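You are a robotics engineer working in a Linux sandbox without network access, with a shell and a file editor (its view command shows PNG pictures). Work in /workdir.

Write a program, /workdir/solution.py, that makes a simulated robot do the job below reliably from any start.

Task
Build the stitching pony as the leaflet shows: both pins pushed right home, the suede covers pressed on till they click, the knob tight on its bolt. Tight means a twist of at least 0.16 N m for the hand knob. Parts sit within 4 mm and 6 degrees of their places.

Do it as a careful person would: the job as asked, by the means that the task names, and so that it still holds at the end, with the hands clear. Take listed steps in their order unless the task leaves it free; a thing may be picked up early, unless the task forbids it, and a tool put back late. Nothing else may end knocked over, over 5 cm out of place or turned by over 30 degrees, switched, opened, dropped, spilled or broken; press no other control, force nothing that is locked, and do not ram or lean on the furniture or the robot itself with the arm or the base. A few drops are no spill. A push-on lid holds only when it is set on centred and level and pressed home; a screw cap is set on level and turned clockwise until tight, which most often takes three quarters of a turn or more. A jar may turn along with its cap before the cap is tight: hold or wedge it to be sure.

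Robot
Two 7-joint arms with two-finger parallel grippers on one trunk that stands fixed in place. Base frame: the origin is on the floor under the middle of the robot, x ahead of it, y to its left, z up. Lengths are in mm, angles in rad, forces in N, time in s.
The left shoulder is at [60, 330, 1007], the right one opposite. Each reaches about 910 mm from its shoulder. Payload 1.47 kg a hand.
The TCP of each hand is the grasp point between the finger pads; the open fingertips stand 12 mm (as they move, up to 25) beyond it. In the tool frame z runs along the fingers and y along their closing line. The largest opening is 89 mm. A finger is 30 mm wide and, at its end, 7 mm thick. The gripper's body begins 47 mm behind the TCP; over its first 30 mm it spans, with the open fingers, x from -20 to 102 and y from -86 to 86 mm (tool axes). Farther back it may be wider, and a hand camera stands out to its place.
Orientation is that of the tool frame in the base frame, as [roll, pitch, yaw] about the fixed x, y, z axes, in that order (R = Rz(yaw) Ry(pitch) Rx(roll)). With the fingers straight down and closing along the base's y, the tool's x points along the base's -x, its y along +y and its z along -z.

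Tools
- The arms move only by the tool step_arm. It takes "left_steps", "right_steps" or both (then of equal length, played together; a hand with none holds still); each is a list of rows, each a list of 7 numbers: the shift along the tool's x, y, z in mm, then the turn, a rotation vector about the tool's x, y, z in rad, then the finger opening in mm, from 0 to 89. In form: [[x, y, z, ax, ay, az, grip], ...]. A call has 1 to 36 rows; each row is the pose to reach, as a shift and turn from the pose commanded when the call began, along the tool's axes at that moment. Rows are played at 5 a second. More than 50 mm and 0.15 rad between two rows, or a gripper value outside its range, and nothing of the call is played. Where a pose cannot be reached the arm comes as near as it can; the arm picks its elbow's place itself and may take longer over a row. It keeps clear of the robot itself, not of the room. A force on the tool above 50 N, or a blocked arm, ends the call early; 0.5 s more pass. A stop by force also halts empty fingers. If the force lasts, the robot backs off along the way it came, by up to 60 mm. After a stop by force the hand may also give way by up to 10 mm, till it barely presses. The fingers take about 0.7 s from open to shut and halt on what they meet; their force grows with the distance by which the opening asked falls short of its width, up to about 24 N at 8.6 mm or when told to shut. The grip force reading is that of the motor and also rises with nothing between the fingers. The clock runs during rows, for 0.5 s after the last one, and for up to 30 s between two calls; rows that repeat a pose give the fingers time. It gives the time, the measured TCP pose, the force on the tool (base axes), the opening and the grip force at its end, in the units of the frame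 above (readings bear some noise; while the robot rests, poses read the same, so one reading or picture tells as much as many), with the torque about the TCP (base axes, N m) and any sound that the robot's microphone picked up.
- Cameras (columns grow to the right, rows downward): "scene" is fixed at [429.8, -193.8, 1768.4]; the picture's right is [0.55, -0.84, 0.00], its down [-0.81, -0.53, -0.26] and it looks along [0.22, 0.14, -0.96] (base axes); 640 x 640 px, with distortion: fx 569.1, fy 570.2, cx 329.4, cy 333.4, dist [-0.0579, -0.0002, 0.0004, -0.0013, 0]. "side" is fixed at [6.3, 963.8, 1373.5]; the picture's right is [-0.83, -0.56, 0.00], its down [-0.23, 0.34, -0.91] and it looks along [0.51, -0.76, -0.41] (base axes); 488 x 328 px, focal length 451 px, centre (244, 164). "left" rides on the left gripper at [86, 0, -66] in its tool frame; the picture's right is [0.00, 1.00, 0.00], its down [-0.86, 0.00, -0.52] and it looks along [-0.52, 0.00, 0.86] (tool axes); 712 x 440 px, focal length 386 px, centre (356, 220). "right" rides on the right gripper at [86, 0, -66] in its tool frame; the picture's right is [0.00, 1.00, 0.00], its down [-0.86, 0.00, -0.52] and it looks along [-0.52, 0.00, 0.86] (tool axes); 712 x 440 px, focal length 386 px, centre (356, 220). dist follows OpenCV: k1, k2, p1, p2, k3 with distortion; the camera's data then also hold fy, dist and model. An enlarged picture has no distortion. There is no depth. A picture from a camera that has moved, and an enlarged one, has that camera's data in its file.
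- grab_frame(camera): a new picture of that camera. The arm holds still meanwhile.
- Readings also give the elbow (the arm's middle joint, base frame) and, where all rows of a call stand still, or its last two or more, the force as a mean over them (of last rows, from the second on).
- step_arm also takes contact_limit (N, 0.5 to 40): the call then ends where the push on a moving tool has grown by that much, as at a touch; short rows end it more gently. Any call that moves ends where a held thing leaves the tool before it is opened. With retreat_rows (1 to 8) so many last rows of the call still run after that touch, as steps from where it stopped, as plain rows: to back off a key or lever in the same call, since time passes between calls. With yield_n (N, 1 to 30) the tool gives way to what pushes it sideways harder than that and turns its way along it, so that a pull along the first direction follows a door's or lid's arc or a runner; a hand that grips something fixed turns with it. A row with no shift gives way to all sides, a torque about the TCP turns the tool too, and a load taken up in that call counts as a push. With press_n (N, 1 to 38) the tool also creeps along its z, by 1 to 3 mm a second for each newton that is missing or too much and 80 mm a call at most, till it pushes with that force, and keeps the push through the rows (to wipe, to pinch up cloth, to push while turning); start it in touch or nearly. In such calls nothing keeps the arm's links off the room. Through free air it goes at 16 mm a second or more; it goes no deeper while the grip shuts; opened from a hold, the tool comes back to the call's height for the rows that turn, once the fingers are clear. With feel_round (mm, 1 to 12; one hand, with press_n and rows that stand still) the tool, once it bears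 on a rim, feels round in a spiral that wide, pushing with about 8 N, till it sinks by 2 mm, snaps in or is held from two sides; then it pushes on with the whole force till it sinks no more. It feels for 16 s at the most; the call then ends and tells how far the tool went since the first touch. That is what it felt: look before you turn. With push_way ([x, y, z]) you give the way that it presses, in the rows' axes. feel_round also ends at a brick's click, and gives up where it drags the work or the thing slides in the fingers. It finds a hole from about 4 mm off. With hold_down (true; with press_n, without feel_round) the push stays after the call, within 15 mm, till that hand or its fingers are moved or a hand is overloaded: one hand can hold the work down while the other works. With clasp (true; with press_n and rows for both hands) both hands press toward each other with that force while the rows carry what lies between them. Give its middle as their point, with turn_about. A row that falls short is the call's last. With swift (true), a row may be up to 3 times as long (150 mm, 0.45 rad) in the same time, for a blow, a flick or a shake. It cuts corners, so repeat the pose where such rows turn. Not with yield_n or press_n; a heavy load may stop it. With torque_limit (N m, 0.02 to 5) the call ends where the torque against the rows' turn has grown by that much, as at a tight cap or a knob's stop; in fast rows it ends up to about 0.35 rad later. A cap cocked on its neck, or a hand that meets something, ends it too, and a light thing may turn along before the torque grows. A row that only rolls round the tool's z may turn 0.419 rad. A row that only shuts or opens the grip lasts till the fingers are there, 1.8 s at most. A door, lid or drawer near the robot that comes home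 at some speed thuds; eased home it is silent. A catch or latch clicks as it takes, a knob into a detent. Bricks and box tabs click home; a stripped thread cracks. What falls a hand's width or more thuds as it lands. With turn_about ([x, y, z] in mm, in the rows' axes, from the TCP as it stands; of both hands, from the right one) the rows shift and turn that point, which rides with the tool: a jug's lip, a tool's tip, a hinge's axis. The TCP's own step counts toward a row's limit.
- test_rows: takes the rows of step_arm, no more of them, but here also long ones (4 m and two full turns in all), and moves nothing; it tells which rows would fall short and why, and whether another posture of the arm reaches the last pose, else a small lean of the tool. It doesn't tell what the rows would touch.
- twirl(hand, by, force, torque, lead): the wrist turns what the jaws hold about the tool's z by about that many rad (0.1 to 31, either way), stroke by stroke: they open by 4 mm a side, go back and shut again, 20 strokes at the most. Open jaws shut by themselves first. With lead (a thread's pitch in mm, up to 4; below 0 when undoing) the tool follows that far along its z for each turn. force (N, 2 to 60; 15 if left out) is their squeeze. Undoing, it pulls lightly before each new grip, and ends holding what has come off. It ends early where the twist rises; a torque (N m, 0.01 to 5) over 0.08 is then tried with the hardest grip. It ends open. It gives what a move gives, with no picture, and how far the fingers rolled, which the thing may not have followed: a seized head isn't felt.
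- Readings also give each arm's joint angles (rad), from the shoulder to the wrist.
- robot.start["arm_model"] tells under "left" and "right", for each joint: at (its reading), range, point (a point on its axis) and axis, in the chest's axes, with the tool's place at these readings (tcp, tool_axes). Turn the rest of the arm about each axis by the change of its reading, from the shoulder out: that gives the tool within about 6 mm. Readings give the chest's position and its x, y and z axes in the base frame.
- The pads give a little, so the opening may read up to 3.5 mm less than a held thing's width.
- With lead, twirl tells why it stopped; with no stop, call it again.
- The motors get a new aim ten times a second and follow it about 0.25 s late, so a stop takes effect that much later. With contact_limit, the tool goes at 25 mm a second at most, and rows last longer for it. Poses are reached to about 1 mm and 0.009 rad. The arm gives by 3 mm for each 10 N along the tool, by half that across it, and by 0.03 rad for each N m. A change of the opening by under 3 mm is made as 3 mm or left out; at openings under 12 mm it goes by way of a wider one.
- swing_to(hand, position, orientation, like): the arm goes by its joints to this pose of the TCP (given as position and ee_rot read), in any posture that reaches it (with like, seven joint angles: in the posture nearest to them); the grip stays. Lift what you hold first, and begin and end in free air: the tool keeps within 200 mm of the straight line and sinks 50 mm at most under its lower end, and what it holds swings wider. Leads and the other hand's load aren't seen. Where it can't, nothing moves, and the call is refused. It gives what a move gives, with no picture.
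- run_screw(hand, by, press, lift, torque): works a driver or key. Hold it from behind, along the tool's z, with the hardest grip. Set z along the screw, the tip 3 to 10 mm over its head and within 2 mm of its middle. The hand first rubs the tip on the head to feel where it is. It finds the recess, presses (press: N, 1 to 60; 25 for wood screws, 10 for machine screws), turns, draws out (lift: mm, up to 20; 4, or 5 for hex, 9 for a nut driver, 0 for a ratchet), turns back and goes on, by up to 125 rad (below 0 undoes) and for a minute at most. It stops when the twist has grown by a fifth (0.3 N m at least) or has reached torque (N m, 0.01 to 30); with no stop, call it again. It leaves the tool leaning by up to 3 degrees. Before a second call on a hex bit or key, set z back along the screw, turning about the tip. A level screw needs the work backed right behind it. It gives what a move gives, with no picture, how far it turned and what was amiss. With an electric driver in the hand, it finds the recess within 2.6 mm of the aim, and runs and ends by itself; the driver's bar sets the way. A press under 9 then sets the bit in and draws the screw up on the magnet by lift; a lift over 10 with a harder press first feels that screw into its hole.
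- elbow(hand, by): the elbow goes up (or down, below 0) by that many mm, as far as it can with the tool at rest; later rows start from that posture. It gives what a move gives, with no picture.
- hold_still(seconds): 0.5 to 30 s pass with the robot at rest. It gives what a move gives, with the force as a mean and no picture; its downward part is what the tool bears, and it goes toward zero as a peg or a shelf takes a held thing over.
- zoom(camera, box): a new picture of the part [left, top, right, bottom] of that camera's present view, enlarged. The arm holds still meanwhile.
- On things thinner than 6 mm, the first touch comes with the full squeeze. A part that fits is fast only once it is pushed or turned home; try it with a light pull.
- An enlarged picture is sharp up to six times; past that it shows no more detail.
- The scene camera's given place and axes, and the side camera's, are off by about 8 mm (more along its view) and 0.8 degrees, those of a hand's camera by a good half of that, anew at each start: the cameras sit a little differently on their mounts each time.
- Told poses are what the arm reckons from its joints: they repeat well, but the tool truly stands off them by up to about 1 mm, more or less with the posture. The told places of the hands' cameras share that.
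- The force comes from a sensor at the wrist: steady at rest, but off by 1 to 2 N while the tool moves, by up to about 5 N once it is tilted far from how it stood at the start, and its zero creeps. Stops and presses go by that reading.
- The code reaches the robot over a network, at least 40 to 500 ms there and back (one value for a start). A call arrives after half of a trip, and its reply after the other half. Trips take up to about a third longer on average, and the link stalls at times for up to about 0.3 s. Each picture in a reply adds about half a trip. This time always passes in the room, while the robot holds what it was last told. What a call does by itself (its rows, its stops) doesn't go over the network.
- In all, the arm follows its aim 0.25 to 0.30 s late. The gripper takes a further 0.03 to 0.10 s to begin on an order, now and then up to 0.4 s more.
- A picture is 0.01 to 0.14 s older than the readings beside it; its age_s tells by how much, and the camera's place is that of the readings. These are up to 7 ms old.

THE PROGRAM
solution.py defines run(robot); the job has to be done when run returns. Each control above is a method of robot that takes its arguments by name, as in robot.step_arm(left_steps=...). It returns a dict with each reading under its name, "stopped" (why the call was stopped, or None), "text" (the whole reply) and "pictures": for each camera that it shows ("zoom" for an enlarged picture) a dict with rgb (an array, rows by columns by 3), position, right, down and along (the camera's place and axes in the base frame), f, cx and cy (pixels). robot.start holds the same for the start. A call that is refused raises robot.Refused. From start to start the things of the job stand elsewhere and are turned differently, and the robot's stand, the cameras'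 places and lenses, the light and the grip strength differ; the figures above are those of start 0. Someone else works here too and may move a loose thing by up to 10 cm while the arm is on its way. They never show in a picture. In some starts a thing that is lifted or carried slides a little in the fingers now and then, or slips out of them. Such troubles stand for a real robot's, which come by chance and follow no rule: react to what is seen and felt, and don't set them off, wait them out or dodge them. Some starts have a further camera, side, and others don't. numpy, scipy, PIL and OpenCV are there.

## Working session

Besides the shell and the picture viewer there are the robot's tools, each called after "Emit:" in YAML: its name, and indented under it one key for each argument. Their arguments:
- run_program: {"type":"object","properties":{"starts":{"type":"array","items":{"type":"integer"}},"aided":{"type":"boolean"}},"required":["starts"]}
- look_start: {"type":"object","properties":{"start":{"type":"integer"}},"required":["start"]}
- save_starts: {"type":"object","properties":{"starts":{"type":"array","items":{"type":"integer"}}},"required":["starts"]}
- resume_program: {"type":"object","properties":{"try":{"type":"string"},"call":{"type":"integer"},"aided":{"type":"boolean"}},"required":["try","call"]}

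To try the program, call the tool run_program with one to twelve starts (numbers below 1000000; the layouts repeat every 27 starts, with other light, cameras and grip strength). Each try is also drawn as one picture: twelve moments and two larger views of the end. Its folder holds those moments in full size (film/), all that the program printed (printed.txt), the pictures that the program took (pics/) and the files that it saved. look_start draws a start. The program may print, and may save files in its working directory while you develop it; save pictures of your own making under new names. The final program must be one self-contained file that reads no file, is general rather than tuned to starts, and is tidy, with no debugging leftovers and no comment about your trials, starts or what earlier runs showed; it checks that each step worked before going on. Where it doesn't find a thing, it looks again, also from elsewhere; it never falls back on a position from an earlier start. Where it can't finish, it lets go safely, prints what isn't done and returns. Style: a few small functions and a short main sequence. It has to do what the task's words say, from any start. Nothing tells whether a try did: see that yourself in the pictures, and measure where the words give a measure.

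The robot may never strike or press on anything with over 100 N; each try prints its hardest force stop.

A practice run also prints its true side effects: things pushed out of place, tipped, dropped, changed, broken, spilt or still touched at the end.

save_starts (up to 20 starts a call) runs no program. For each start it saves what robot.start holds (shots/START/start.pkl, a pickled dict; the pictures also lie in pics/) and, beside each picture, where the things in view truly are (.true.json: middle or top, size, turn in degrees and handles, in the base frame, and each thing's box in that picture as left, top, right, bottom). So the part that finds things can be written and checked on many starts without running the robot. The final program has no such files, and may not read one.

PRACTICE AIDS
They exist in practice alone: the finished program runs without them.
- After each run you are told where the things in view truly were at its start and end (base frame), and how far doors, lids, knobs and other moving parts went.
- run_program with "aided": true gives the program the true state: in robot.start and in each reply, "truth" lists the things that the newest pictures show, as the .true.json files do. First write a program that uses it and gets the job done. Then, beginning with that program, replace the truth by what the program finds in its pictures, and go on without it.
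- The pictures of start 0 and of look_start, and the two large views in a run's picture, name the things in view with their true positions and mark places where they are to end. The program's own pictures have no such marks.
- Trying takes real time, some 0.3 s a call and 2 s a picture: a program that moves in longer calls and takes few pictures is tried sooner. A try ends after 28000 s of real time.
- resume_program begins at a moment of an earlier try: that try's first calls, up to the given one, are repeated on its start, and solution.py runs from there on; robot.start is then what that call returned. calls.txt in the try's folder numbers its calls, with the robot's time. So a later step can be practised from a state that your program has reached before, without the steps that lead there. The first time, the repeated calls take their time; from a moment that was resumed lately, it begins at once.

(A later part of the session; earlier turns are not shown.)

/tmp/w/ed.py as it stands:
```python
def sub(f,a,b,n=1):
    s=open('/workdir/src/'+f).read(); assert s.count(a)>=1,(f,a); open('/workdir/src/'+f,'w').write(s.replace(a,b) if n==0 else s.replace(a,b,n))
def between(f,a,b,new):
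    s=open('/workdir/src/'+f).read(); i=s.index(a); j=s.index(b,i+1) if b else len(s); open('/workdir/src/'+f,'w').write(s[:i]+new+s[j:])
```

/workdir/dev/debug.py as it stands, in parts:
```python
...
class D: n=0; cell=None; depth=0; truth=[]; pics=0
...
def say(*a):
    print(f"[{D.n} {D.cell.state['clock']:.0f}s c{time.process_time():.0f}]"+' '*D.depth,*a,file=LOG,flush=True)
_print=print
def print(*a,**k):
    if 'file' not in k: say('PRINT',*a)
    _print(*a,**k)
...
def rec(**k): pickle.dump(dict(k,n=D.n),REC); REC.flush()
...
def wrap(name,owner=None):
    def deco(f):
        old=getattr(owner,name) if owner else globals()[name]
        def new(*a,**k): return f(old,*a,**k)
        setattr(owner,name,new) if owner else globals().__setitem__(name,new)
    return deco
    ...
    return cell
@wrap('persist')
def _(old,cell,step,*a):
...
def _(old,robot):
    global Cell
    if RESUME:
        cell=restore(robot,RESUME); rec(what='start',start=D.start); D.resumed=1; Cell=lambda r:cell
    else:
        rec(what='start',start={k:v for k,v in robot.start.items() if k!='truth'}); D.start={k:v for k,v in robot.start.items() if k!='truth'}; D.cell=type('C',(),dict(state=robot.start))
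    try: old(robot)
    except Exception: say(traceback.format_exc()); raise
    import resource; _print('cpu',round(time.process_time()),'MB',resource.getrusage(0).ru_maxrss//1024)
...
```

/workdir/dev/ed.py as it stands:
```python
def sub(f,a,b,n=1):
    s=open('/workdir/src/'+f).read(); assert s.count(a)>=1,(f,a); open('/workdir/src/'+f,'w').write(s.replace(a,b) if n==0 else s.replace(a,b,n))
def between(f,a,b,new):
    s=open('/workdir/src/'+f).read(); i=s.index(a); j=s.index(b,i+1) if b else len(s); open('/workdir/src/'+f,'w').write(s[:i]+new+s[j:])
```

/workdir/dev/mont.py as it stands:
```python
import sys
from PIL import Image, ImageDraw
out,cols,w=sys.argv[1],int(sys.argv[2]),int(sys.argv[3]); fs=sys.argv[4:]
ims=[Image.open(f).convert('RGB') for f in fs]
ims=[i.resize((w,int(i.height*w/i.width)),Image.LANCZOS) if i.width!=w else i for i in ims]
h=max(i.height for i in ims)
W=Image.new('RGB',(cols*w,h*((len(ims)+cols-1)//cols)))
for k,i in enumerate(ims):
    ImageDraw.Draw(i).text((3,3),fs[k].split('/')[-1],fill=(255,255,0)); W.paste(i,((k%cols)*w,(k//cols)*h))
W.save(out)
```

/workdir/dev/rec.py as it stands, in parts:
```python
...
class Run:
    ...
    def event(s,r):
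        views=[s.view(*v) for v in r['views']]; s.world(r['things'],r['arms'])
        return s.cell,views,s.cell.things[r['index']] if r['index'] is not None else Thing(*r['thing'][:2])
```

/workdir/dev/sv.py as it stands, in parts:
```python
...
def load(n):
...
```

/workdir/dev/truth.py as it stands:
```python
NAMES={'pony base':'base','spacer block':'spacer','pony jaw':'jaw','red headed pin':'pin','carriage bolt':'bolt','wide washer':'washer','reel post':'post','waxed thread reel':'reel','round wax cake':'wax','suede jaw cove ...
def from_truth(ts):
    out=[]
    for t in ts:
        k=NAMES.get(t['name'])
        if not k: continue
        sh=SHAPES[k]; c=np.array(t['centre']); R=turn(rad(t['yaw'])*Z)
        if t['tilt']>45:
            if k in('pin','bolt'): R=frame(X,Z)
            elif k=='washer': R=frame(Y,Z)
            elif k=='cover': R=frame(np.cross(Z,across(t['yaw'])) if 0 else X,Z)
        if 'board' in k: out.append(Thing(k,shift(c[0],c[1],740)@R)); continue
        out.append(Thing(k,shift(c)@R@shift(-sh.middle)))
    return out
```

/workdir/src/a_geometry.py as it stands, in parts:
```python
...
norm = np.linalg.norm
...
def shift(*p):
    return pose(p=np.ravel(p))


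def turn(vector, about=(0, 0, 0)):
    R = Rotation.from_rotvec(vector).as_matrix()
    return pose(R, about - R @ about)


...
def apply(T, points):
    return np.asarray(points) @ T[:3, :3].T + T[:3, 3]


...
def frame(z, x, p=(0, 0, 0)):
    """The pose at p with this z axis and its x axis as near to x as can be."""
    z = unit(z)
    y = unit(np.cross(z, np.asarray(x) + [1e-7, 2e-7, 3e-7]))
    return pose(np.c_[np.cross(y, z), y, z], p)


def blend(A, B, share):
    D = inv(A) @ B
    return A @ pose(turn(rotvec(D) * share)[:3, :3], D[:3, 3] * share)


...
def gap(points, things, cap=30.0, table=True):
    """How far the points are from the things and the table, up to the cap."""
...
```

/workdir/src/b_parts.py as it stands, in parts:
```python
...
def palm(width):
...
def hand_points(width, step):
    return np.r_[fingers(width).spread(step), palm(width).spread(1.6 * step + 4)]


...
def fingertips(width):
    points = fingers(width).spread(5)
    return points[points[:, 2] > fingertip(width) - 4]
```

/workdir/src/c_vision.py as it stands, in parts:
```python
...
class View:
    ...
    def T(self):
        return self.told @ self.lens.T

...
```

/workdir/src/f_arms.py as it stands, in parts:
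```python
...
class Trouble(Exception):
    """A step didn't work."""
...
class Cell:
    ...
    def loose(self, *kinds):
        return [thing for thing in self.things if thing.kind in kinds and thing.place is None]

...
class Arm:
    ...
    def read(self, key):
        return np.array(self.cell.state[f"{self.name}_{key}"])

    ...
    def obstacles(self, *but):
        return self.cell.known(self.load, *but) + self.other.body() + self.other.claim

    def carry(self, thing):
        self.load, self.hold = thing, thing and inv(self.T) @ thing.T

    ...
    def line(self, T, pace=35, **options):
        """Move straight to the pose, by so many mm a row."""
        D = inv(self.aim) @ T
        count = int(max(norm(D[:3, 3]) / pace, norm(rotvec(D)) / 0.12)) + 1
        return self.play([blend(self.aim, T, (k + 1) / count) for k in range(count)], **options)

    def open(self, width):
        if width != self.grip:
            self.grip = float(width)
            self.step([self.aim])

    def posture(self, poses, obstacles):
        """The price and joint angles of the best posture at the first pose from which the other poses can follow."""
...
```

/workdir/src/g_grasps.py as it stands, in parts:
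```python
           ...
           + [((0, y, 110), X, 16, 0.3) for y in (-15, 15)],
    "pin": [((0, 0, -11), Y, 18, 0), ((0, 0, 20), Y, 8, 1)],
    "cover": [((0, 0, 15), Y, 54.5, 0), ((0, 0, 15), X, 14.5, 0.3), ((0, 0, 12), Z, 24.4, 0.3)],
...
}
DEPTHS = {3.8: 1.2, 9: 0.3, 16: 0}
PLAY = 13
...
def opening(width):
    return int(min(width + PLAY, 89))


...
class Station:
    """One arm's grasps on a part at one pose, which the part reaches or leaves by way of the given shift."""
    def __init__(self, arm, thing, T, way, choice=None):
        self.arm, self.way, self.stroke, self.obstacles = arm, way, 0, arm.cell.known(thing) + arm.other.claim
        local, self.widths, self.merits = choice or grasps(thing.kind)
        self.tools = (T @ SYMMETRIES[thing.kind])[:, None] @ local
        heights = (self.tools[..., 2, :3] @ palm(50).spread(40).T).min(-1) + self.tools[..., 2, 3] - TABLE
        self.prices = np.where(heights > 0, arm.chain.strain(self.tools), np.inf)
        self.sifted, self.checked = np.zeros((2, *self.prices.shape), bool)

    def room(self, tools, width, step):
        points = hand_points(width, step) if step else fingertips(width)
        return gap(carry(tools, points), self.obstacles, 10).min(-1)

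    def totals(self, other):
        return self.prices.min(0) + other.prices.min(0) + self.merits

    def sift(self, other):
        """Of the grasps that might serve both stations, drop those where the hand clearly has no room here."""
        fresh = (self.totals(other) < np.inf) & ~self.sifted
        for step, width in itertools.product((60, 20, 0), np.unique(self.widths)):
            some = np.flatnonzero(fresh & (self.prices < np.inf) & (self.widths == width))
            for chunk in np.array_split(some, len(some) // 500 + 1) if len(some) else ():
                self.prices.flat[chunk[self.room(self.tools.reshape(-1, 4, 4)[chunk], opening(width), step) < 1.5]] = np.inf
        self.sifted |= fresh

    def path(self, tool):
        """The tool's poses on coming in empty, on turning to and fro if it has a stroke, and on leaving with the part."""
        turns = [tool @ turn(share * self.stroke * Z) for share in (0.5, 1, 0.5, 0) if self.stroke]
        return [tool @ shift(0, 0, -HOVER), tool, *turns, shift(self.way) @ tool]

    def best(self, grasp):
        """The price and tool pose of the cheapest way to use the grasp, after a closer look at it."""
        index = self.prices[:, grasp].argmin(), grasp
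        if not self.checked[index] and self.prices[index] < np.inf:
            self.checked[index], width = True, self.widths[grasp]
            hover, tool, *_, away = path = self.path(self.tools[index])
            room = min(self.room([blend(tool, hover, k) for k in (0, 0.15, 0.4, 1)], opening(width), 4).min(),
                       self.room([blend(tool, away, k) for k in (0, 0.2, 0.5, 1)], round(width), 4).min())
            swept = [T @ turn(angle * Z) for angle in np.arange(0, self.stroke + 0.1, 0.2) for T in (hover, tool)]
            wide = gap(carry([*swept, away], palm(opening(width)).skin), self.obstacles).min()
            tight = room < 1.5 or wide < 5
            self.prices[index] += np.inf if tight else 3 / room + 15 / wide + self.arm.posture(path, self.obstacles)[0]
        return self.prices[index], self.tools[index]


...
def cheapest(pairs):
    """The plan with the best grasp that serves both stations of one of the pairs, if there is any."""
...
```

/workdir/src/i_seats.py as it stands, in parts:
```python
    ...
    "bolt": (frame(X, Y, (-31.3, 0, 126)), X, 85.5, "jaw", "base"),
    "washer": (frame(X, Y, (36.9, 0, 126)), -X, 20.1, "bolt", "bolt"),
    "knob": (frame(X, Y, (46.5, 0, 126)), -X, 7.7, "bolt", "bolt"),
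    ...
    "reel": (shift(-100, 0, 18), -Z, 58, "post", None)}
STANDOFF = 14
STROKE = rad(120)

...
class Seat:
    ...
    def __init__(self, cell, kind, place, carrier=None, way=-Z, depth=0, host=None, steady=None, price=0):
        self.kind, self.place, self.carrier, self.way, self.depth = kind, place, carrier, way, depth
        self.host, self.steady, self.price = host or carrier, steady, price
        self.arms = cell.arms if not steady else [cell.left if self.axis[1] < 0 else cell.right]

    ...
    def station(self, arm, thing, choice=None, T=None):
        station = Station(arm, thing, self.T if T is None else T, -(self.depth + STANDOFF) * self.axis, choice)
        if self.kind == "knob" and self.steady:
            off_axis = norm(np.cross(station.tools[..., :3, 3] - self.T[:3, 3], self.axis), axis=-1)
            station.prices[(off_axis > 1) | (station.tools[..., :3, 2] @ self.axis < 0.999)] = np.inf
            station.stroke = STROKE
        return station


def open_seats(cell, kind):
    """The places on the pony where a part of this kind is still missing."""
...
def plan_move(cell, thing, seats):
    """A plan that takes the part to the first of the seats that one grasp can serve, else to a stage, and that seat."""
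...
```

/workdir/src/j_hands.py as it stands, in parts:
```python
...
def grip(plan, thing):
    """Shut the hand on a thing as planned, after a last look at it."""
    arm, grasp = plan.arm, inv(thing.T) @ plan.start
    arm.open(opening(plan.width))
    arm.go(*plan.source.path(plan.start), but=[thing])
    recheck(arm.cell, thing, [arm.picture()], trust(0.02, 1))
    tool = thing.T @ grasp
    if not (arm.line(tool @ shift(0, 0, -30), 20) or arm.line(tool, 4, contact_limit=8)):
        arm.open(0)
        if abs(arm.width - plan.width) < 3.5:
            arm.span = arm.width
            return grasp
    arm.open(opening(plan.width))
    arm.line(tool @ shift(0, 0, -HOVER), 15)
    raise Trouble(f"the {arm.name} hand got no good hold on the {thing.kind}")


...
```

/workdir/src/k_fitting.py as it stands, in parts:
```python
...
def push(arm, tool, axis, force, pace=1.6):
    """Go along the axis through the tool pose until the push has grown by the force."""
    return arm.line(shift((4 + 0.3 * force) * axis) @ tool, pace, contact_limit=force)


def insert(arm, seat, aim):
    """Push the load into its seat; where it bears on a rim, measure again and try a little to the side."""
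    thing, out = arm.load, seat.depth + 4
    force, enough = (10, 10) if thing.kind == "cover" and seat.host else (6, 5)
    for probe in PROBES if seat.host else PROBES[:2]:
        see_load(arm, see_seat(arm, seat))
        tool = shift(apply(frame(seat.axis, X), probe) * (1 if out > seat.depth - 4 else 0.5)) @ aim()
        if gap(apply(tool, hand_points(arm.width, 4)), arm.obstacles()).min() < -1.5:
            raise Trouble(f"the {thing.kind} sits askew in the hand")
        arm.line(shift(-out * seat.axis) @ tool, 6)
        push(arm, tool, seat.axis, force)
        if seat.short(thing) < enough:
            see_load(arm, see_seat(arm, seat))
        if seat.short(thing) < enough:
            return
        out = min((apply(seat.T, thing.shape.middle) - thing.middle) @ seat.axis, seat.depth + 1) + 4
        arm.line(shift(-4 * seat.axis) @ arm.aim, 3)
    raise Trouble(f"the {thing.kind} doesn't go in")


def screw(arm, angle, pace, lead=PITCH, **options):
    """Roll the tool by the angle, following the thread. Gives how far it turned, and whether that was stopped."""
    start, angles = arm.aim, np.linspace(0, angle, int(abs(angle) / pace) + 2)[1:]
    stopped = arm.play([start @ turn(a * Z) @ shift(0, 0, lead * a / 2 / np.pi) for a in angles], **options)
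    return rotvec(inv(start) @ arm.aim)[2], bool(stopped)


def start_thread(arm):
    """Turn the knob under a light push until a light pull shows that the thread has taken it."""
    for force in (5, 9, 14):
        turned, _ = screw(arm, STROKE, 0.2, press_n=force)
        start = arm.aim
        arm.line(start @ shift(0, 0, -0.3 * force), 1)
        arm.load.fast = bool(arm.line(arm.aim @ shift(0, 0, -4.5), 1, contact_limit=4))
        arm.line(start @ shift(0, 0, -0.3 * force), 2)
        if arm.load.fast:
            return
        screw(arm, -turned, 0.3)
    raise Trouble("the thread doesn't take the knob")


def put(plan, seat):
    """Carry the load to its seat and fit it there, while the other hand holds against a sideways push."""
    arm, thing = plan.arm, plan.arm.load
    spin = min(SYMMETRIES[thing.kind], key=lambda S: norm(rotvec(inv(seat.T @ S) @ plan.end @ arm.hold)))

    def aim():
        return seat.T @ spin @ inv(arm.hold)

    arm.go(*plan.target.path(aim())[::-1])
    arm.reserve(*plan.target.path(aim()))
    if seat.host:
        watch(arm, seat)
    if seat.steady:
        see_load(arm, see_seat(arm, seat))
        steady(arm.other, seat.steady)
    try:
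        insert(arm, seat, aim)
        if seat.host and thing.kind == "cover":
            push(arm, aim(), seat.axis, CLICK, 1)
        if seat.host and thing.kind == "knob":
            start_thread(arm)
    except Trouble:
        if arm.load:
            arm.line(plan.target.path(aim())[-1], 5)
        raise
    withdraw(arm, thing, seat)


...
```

View /tmp/w/m.png

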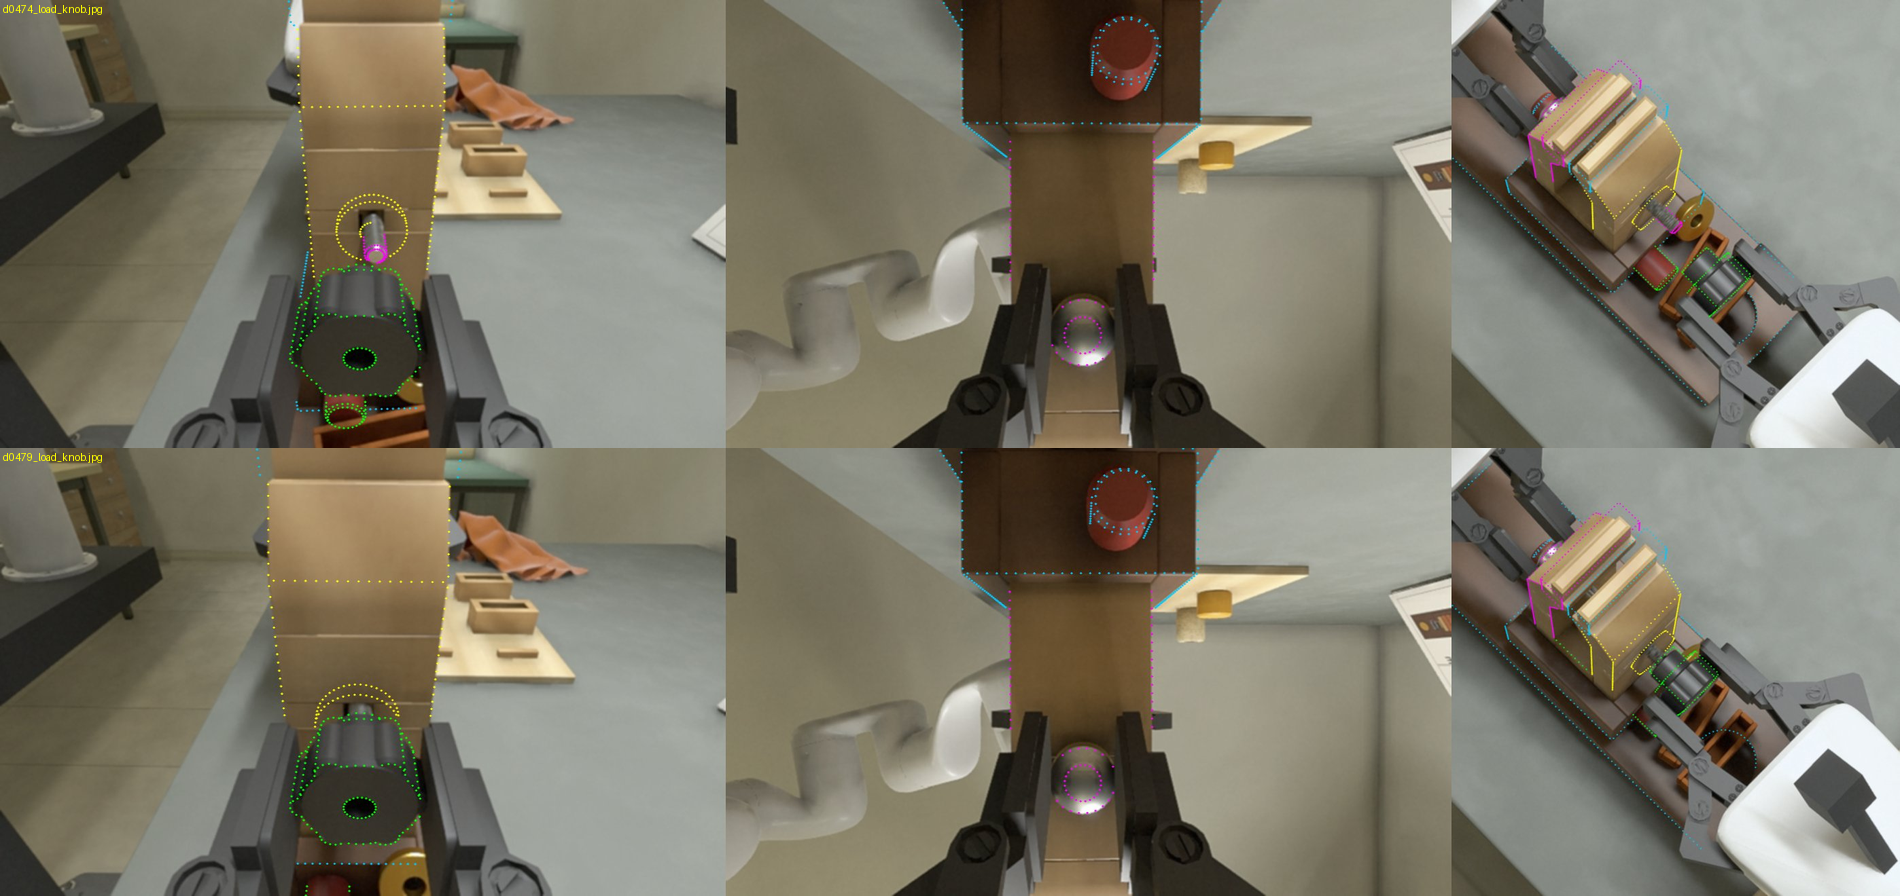

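```bash
cd /workdir; cat > /tmp/w/ed1.py <<'E'
exec(open('/workdir/dev/ed.py').read())
between('k_fitting.py','def start_thread','def put(','''def start_thread(arm):
    """Turn the knob under a light push until a light pull shows that the thread has taken it."""
    start = arm.aim
    for force in (5, 8, 12):
        turned, _ = screw(arm, STROKE, 0.2, press_n=force)
        arm.load.fast = bool(arm.line(arm.aim @ shift(0, 0, -force - 7), 1.5, contact_limit=force + 2))
        if arm.load.fast:
            return
        screw(arm, -turned, 0.3)
        push(arm, start, start[:3, 2], 4)
    raise Trouble("the thread doesn't take the knob")


''')
E
python3 /tmp/w/ed1.py; cat > /tmp/w/t2.py <<'E'
exec(open('/workdir/dev/rec.py').read())
import time
np.set_printoptions(precision=2,suppress=True,linewidth=200)
R=Run('031_start14')
for n,kind in ((502,'washer'),(516,'washer'),(255,'pin'),(266,'pin')):
    ev=[r for r in R.recs if r['what']=='find' and r['n']==n][-1]
    cell,views,t=R.event(ev); th=min(cell.loose(kind),key=lambda x:norm(x.middle-t.middle)); th.T=t.T
    seats=open_seats(cell,kind); print(n,kind,th.middle,th.T[:3,2])
    for arm in cell.arms:
        a=Station(arm,th,th.T,60*Z); a.sift(a); ok=[g for g in np.argsort(a.totals(a))[:150] if a.best(g)[0]<np.inf or a.best(g)[0]<np.inf or a.best(g)[0]<np.inf]
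        print(' ',arm.name,'sifted',(a.prices<np.inf).sum(),'of',a.prices.size,'ok',len(ok))
    for s in seats:
        for arm in s.arms:
            a=Station(arm,th,th.T,60*Z); b=s.station(arm,th); t0=time.time(); p=cheapest([(a,b)]); print('  direct',arm.name,p and p.price,(a.totals(b)<np.inf).sum(),a.checked.sum(),b.checked.sum(),round(time.time()-t0,1))
    t0=time.time(); r=plan_move(cell,th,seats); print('  move',r and (r[0].price,r[1].T[:3,3]),round(time.time()-t0,1))
E
export OMP_NUM_THREADS=1 OPENBLAS_NUM_THREADS=1; python3 /tmp/w/t2.py; python3 dev/mont.py /tmp/w/m.png 1 1500 runs/031_start14/d0255_find* runs/031_start14/d0502_find*
```

```text
502 washer [ 620.82 -307.69  763.21] [-0.03 -1.    0.01]
  left sifted 0 of 51840 ok 0
  right sifted 1960 of 51840 ok 68
  direct right None 0 16 0 0.5
  move None 5.3
516 washer [ 621.27 -308.29  763.81] [-0.06 -1.    0.04]
  left sifted 28 of 51840 ok 26
  right sifted 2089 of 51840 ok 86
  direct right 7.576581716591316 8 16 54 1.1
  move (np.float64(7.576581716591316), array([ 549.74, -164.91,  865.65])) 1.2
255 pin [663.35 292.27 756.33] [-0.99  0.04 -0.09]
  left sifted 0 of 18828 ok 0
  right sifted 0 of 18828 ok 0
  direct left None 0 0 0 0.0
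  move None 2.4
266 pin [663.64 291.96 756.46] [-1.    0.02 -0.07]
  left sifted 26 of 18828 ok 26
  right sifted 0 of 18828 ok 0
  direct left None 0 0 0 0.0
  move (np.float64(6.159722210424739), array([615.48, 272.01, 765.25])) 4.0
```

View /tmp/w/m.png

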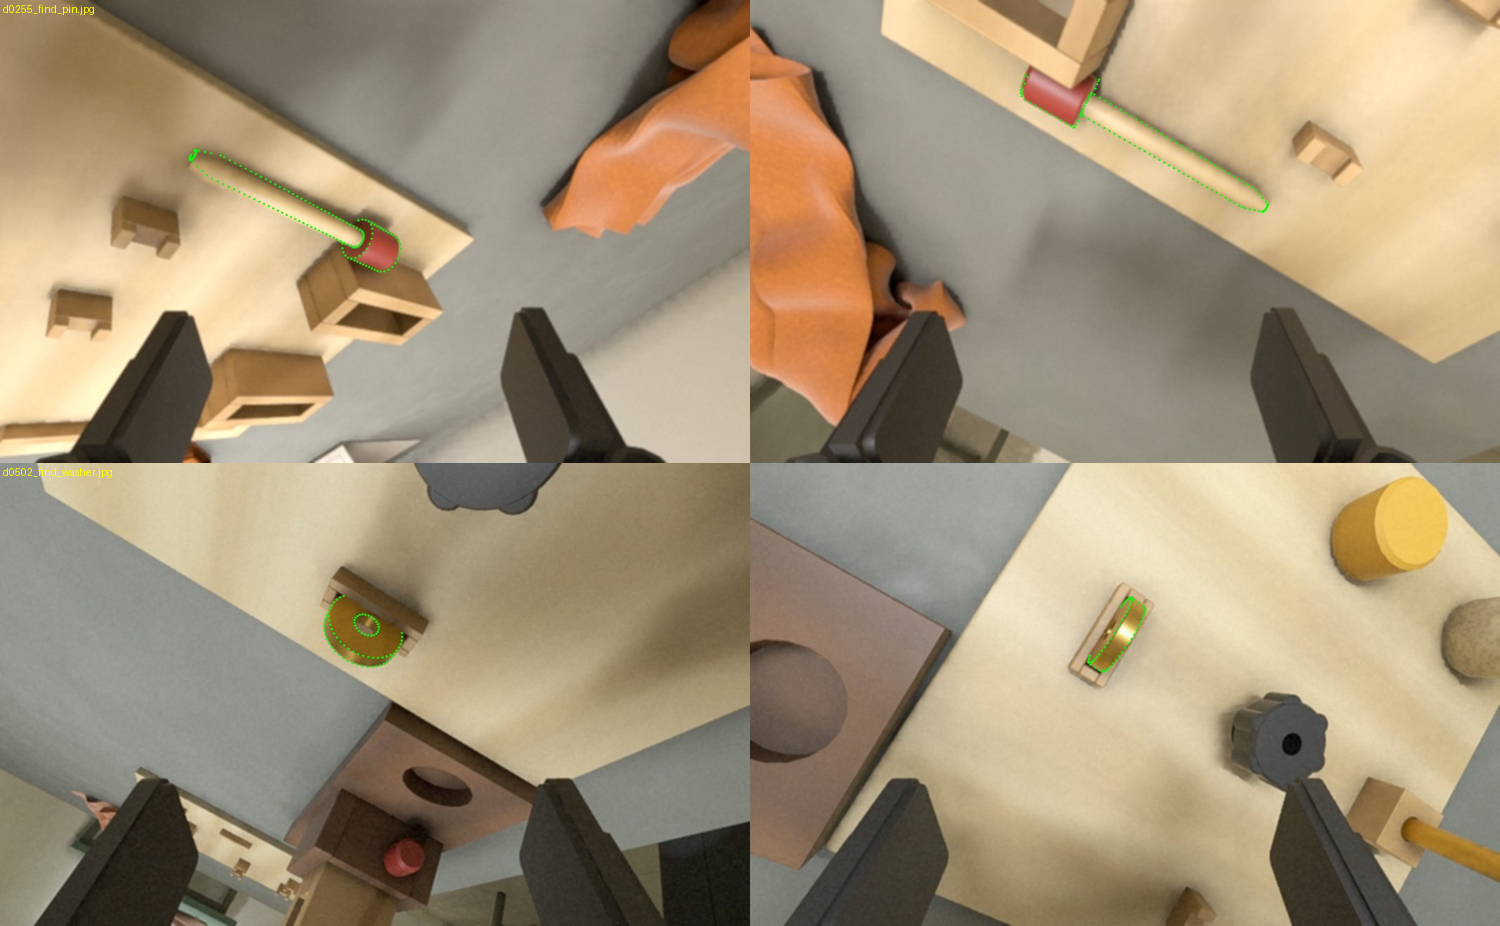

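```bash
cd /workdir; cat > /tmp/w/ed1.py <<'E'
exec(open('/workdir/dev/ed.py').read())
sub('g_grasps.py','"pin": [((0, 0, -11), Y, 18, 0), ((0, 0, 20), Y, 8, 1)],','"pin": [((0, 0, -11), Y, 18, 0), ((0, 0, 20), Y, 8, 1), ((0, 0, 38), Y, 8, 2)],')
sub('g_grasps.py','DEPTHS = {3.8: 1.2,','DEPTHS = {1.5: 4, 3.8: 1.2,')
between('g_grasps.py','        self.sifted, self.checked =','    def totals','''        self.sifted, self.checked = np.zeros((2, *self.prices.shape), bool)
        self.tightness = np.zeros(self.prices.shape)

    def squeeze(self, index, tools, points):
        """Raise the price of these grasps by how closely the hand's points pass the obstacles."""
        room = gap(carry(tools, points), self.obstacles, 10).reshape(np.size(index), -1).min(1)
        tightness = np.maximum(3 / np.maximum(room, 0.4), self.tightness.flat[index])
        self.prices.flat[index] += np.where(room < 0.4, np.inf, tightness - self.tightness.flat[index])
        self.tightness.flat[index] = tightness

''')
between('g_grasps.py','    def sift(self','    def path(','''    def sift(self, other):
        """Take a quick look at the room for the hand, for the grasps that might serve both stations."""
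        fresh = (self.totals(other) < np.inf) & ~self.sifted
        for step, width in itertools.product((60, 20, 0), np.unique(self.widths)):
            some = np.flatnonzero(fresh & (self.prices < np.inf) & (self.widths == width))
            points = hand_points(opening(width), step) if step else fingertips(opening(width))
            for chunk in np.array_split(some, len(some) // 500 + 1) if len(some) else ():
                self.squeeze(chunk, self.tools.reshape(-1, 4, 4)[chunk], points)
        self.sifted |= fresh

''')
between('g_grasps.py','            hover, tool, *_, away = path','        return self.prices[index], self.tools','''            hover, tool, *_, away = path = self.path(self.tools[index])
            flat = [np.ravel_multi_index(index, self.prices.shape)]
            self.squeeze(flat, [blend(tool, hover, k) for k in (0, 0.15, 0.4, 1)], hand_points(opening(width), 4))
            self.squeeze(flat, [blend(tool, away, k) for k in (0, 0.2, 0.5, 1)], hand_points(round(width), 4))
            swept = [T @ turn(angle * Z) for angle in np.arange(0, self.stroke + 0.1, 0.2) for T in (hover, tool)]
            wide = gap(carry([*swept, away], palm(opening(width)).skin), self.obstacles).min()
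            tight = self.prices[index] == np.inf or wide < 5
            self.prices[index] += np.inf if tight else 15 / wide + self.arm.posture(path, self.obstacles)[0]
''')
sub('i_seats.py','"washer": (frame(X, Y, (36.9, 0, 126)), -X, 20.1, "bolt", "bolt"),','"washer": (frame(X, Y, (34.1, 0, 126)), -X, 22.9, "bolt", "bolt"),')
sub('i_seats.py','''STANDOFF = 14
''','''SPARE = {"washer": 3.3}  # how far the fingers may keep a part from its place
STANDOFF = 14
''')
sub('i_seats.py','''        self.arms = cell.arms if not steady''','''        self.spare = SPARE.get(kind, 0) if host else 0
        self.arms = cell.arms if not steady''')
sub('i_seats.py','''        station = Station(arm, thing, self.T if T is None else T, -(self.depth + STANDOFF) * self.axis, choice)
''','''        T = shift(-self.spare * self.axis) @ (self.T if T is None else T)
        station = Station(arm, thing, T, -(self.depth + STANDOFF) * self.axis, choice)
''')
sub('k_fitting.py','if gap(apply(tool, hand_points(arm.width, 4)), arm.obstacles()).min() < -1.5:','if gap(apply(tool, hand_points(arm.width, 4)), arm.obstacles()).min() < -2 - seat.spare:')
sub('j_hands.py','''    if not (arm.line(tool @ shift(0, 0, -30), 20) or arm.line(tool, 4, contact_limit=8)):
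''','''    arm.line(tool @ shift(0, 0, -30), 20) or arm.line(tool, 4, contact_limit=7)
    if norm((arm.T - tool)[:3, 3]) < 3:
''')
s=open('/workdir/dev/debug.py').read()
s=s.replace("""@wrap('persist')""","""@wrap('clear_hands')
def _(old,cell):
    D.troubles=getattr(D,'troubles',0)+1
    if D.troubles>getattr(D,'most',9) or cell.state['clock']>2000: raise SystemExit('dev stop')
    old(cell)
@wrap('persist')""").replace("    except Exception: say(traceback.format_exc()); raise","    except SystemExit: _print('DEV STOP')\n    except Exception: say(traceback.format_exc()); _print('CRASH',traceback.format_exc()[-300:])")
open('/workdir/dev/debug.py','w').write(s)
E
python3 /tmp/w/ed1.py; export OMP_NUM_THREADS=1 OPENBLAS_NUM_THREADS=1; python3 /tmp/w/t2.py
```

```text
502 washer [ 620.82 -307.69  763.21] [-0.03 -1.    0.01]
  left sifted 0 of 69120 ok 0
  right sifted 6208 of 69120 ok 146
  direct right 8.031968545998339 49 39 44 1.7
  move (np.float64(8.031968545998339), array([ 548.89, -162.14,  866.15])) 1.6
516 washer [ 621.27 -308.29  763.81] [-0.06 -1.    0.04]
  left sifted 72 of 69120 ok 66
  right sifted 4398 of 69120 ok 146
  direct right 7.245837142100967 52 48 32 1.5
  move (np.float64(7.245837142100967), array([ 549.76, -162.11,  865.64])) 1.5
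255 pin [663.35 292.27 756.33] [-0.99  0.04 -0.09]
  left sifted 130 of 39348 ok 68
  right sifted 0 of 39348 ok 0
  direct left None 0 0 0 0.1
  move (np.float64(7.941891178565133), array([615.48, 272.01, 765.25])) 6.3
266 pin [663.64 291.96 756.46] [-1.    0.02 -0.07]
  left sifted 206 of 39348 ok 150
  right sifted 0 of 39348 ok 0
  direct left None 0 0 0 0.1
  move (np.float64(6.159722210424739), array([615.48, 272.01, 765.25])) 5.5
```

```bash
cd /workdir && ls && wc -l src/* dev/debug.py
```

```text
dev
pics
runs
shots
solution.py
src
start0
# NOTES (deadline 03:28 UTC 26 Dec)
Leaflet order: 1 base; 2 spacer into socket middle (holes low, along base axis); 3 two jaws (bent inward); 4 two pins from opposite ends;
5 two covers; 6 bolt from the post-hole end ("left"); 7 washer; 8 knob (hub first); 9 wax into recess + post into small hole; 10 reel on post.
Layouts (27): base any yaw; jaws standing/leaning/lying on things; covers lying; spacer sometimes lying; pins sometimes off cradle.
shots/0..19,27,28 saved (layouts 20..26 kept unseen so far). Table z=740, boards' top 749.
Table axis-aligned, 1350x800; right wall y = (mid between boards) - 675 +-15 (worst -620); leaflet = A-frame 420 wide, foot x 750-920, yaw +-15.
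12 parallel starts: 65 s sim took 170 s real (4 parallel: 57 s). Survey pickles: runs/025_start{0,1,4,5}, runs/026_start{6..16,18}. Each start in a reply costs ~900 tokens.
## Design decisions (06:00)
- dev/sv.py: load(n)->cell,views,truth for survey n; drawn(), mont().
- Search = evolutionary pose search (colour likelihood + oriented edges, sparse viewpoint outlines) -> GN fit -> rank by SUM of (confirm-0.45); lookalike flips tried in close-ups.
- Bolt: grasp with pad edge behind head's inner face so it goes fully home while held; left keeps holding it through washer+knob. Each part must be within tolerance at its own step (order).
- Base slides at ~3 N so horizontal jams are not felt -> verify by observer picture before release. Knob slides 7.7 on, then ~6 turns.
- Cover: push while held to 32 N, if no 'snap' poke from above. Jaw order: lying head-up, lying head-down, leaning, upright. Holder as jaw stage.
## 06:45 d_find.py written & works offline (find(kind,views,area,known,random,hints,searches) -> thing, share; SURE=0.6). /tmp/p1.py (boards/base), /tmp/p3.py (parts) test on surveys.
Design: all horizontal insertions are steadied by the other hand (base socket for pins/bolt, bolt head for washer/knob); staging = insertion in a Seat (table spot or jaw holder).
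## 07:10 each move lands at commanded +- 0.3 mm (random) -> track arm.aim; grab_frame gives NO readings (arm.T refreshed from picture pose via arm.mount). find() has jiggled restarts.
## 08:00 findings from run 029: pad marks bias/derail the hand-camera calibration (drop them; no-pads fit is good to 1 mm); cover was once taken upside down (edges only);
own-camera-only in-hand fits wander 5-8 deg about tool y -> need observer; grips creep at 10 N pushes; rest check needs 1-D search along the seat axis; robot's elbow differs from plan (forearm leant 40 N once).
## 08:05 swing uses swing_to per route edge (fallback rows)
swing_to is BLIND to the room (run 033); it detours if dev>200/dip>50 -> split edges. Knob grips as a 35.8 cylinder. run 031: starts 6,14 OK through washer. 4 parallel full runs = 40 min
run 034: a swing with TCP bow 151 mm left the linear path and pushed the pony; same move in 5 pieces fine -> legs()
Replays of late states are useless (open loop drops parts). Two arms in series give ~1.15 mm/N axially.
   238 src/a_geometry.py
   102 src/b_parts.py
   154 src/c_vision.py
   222 src/d_find.py
    84 src/e_kinematics.py
   287 src/f_arms.py
   126 src/g_grasps.py
   134 src/h_look.py
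   205 src/i_seats.py
   101 src/j_hands.py
   161 src/k_fitting.py
   112 src/z_main.py
   126 dev/debug.py
  2052 total
```

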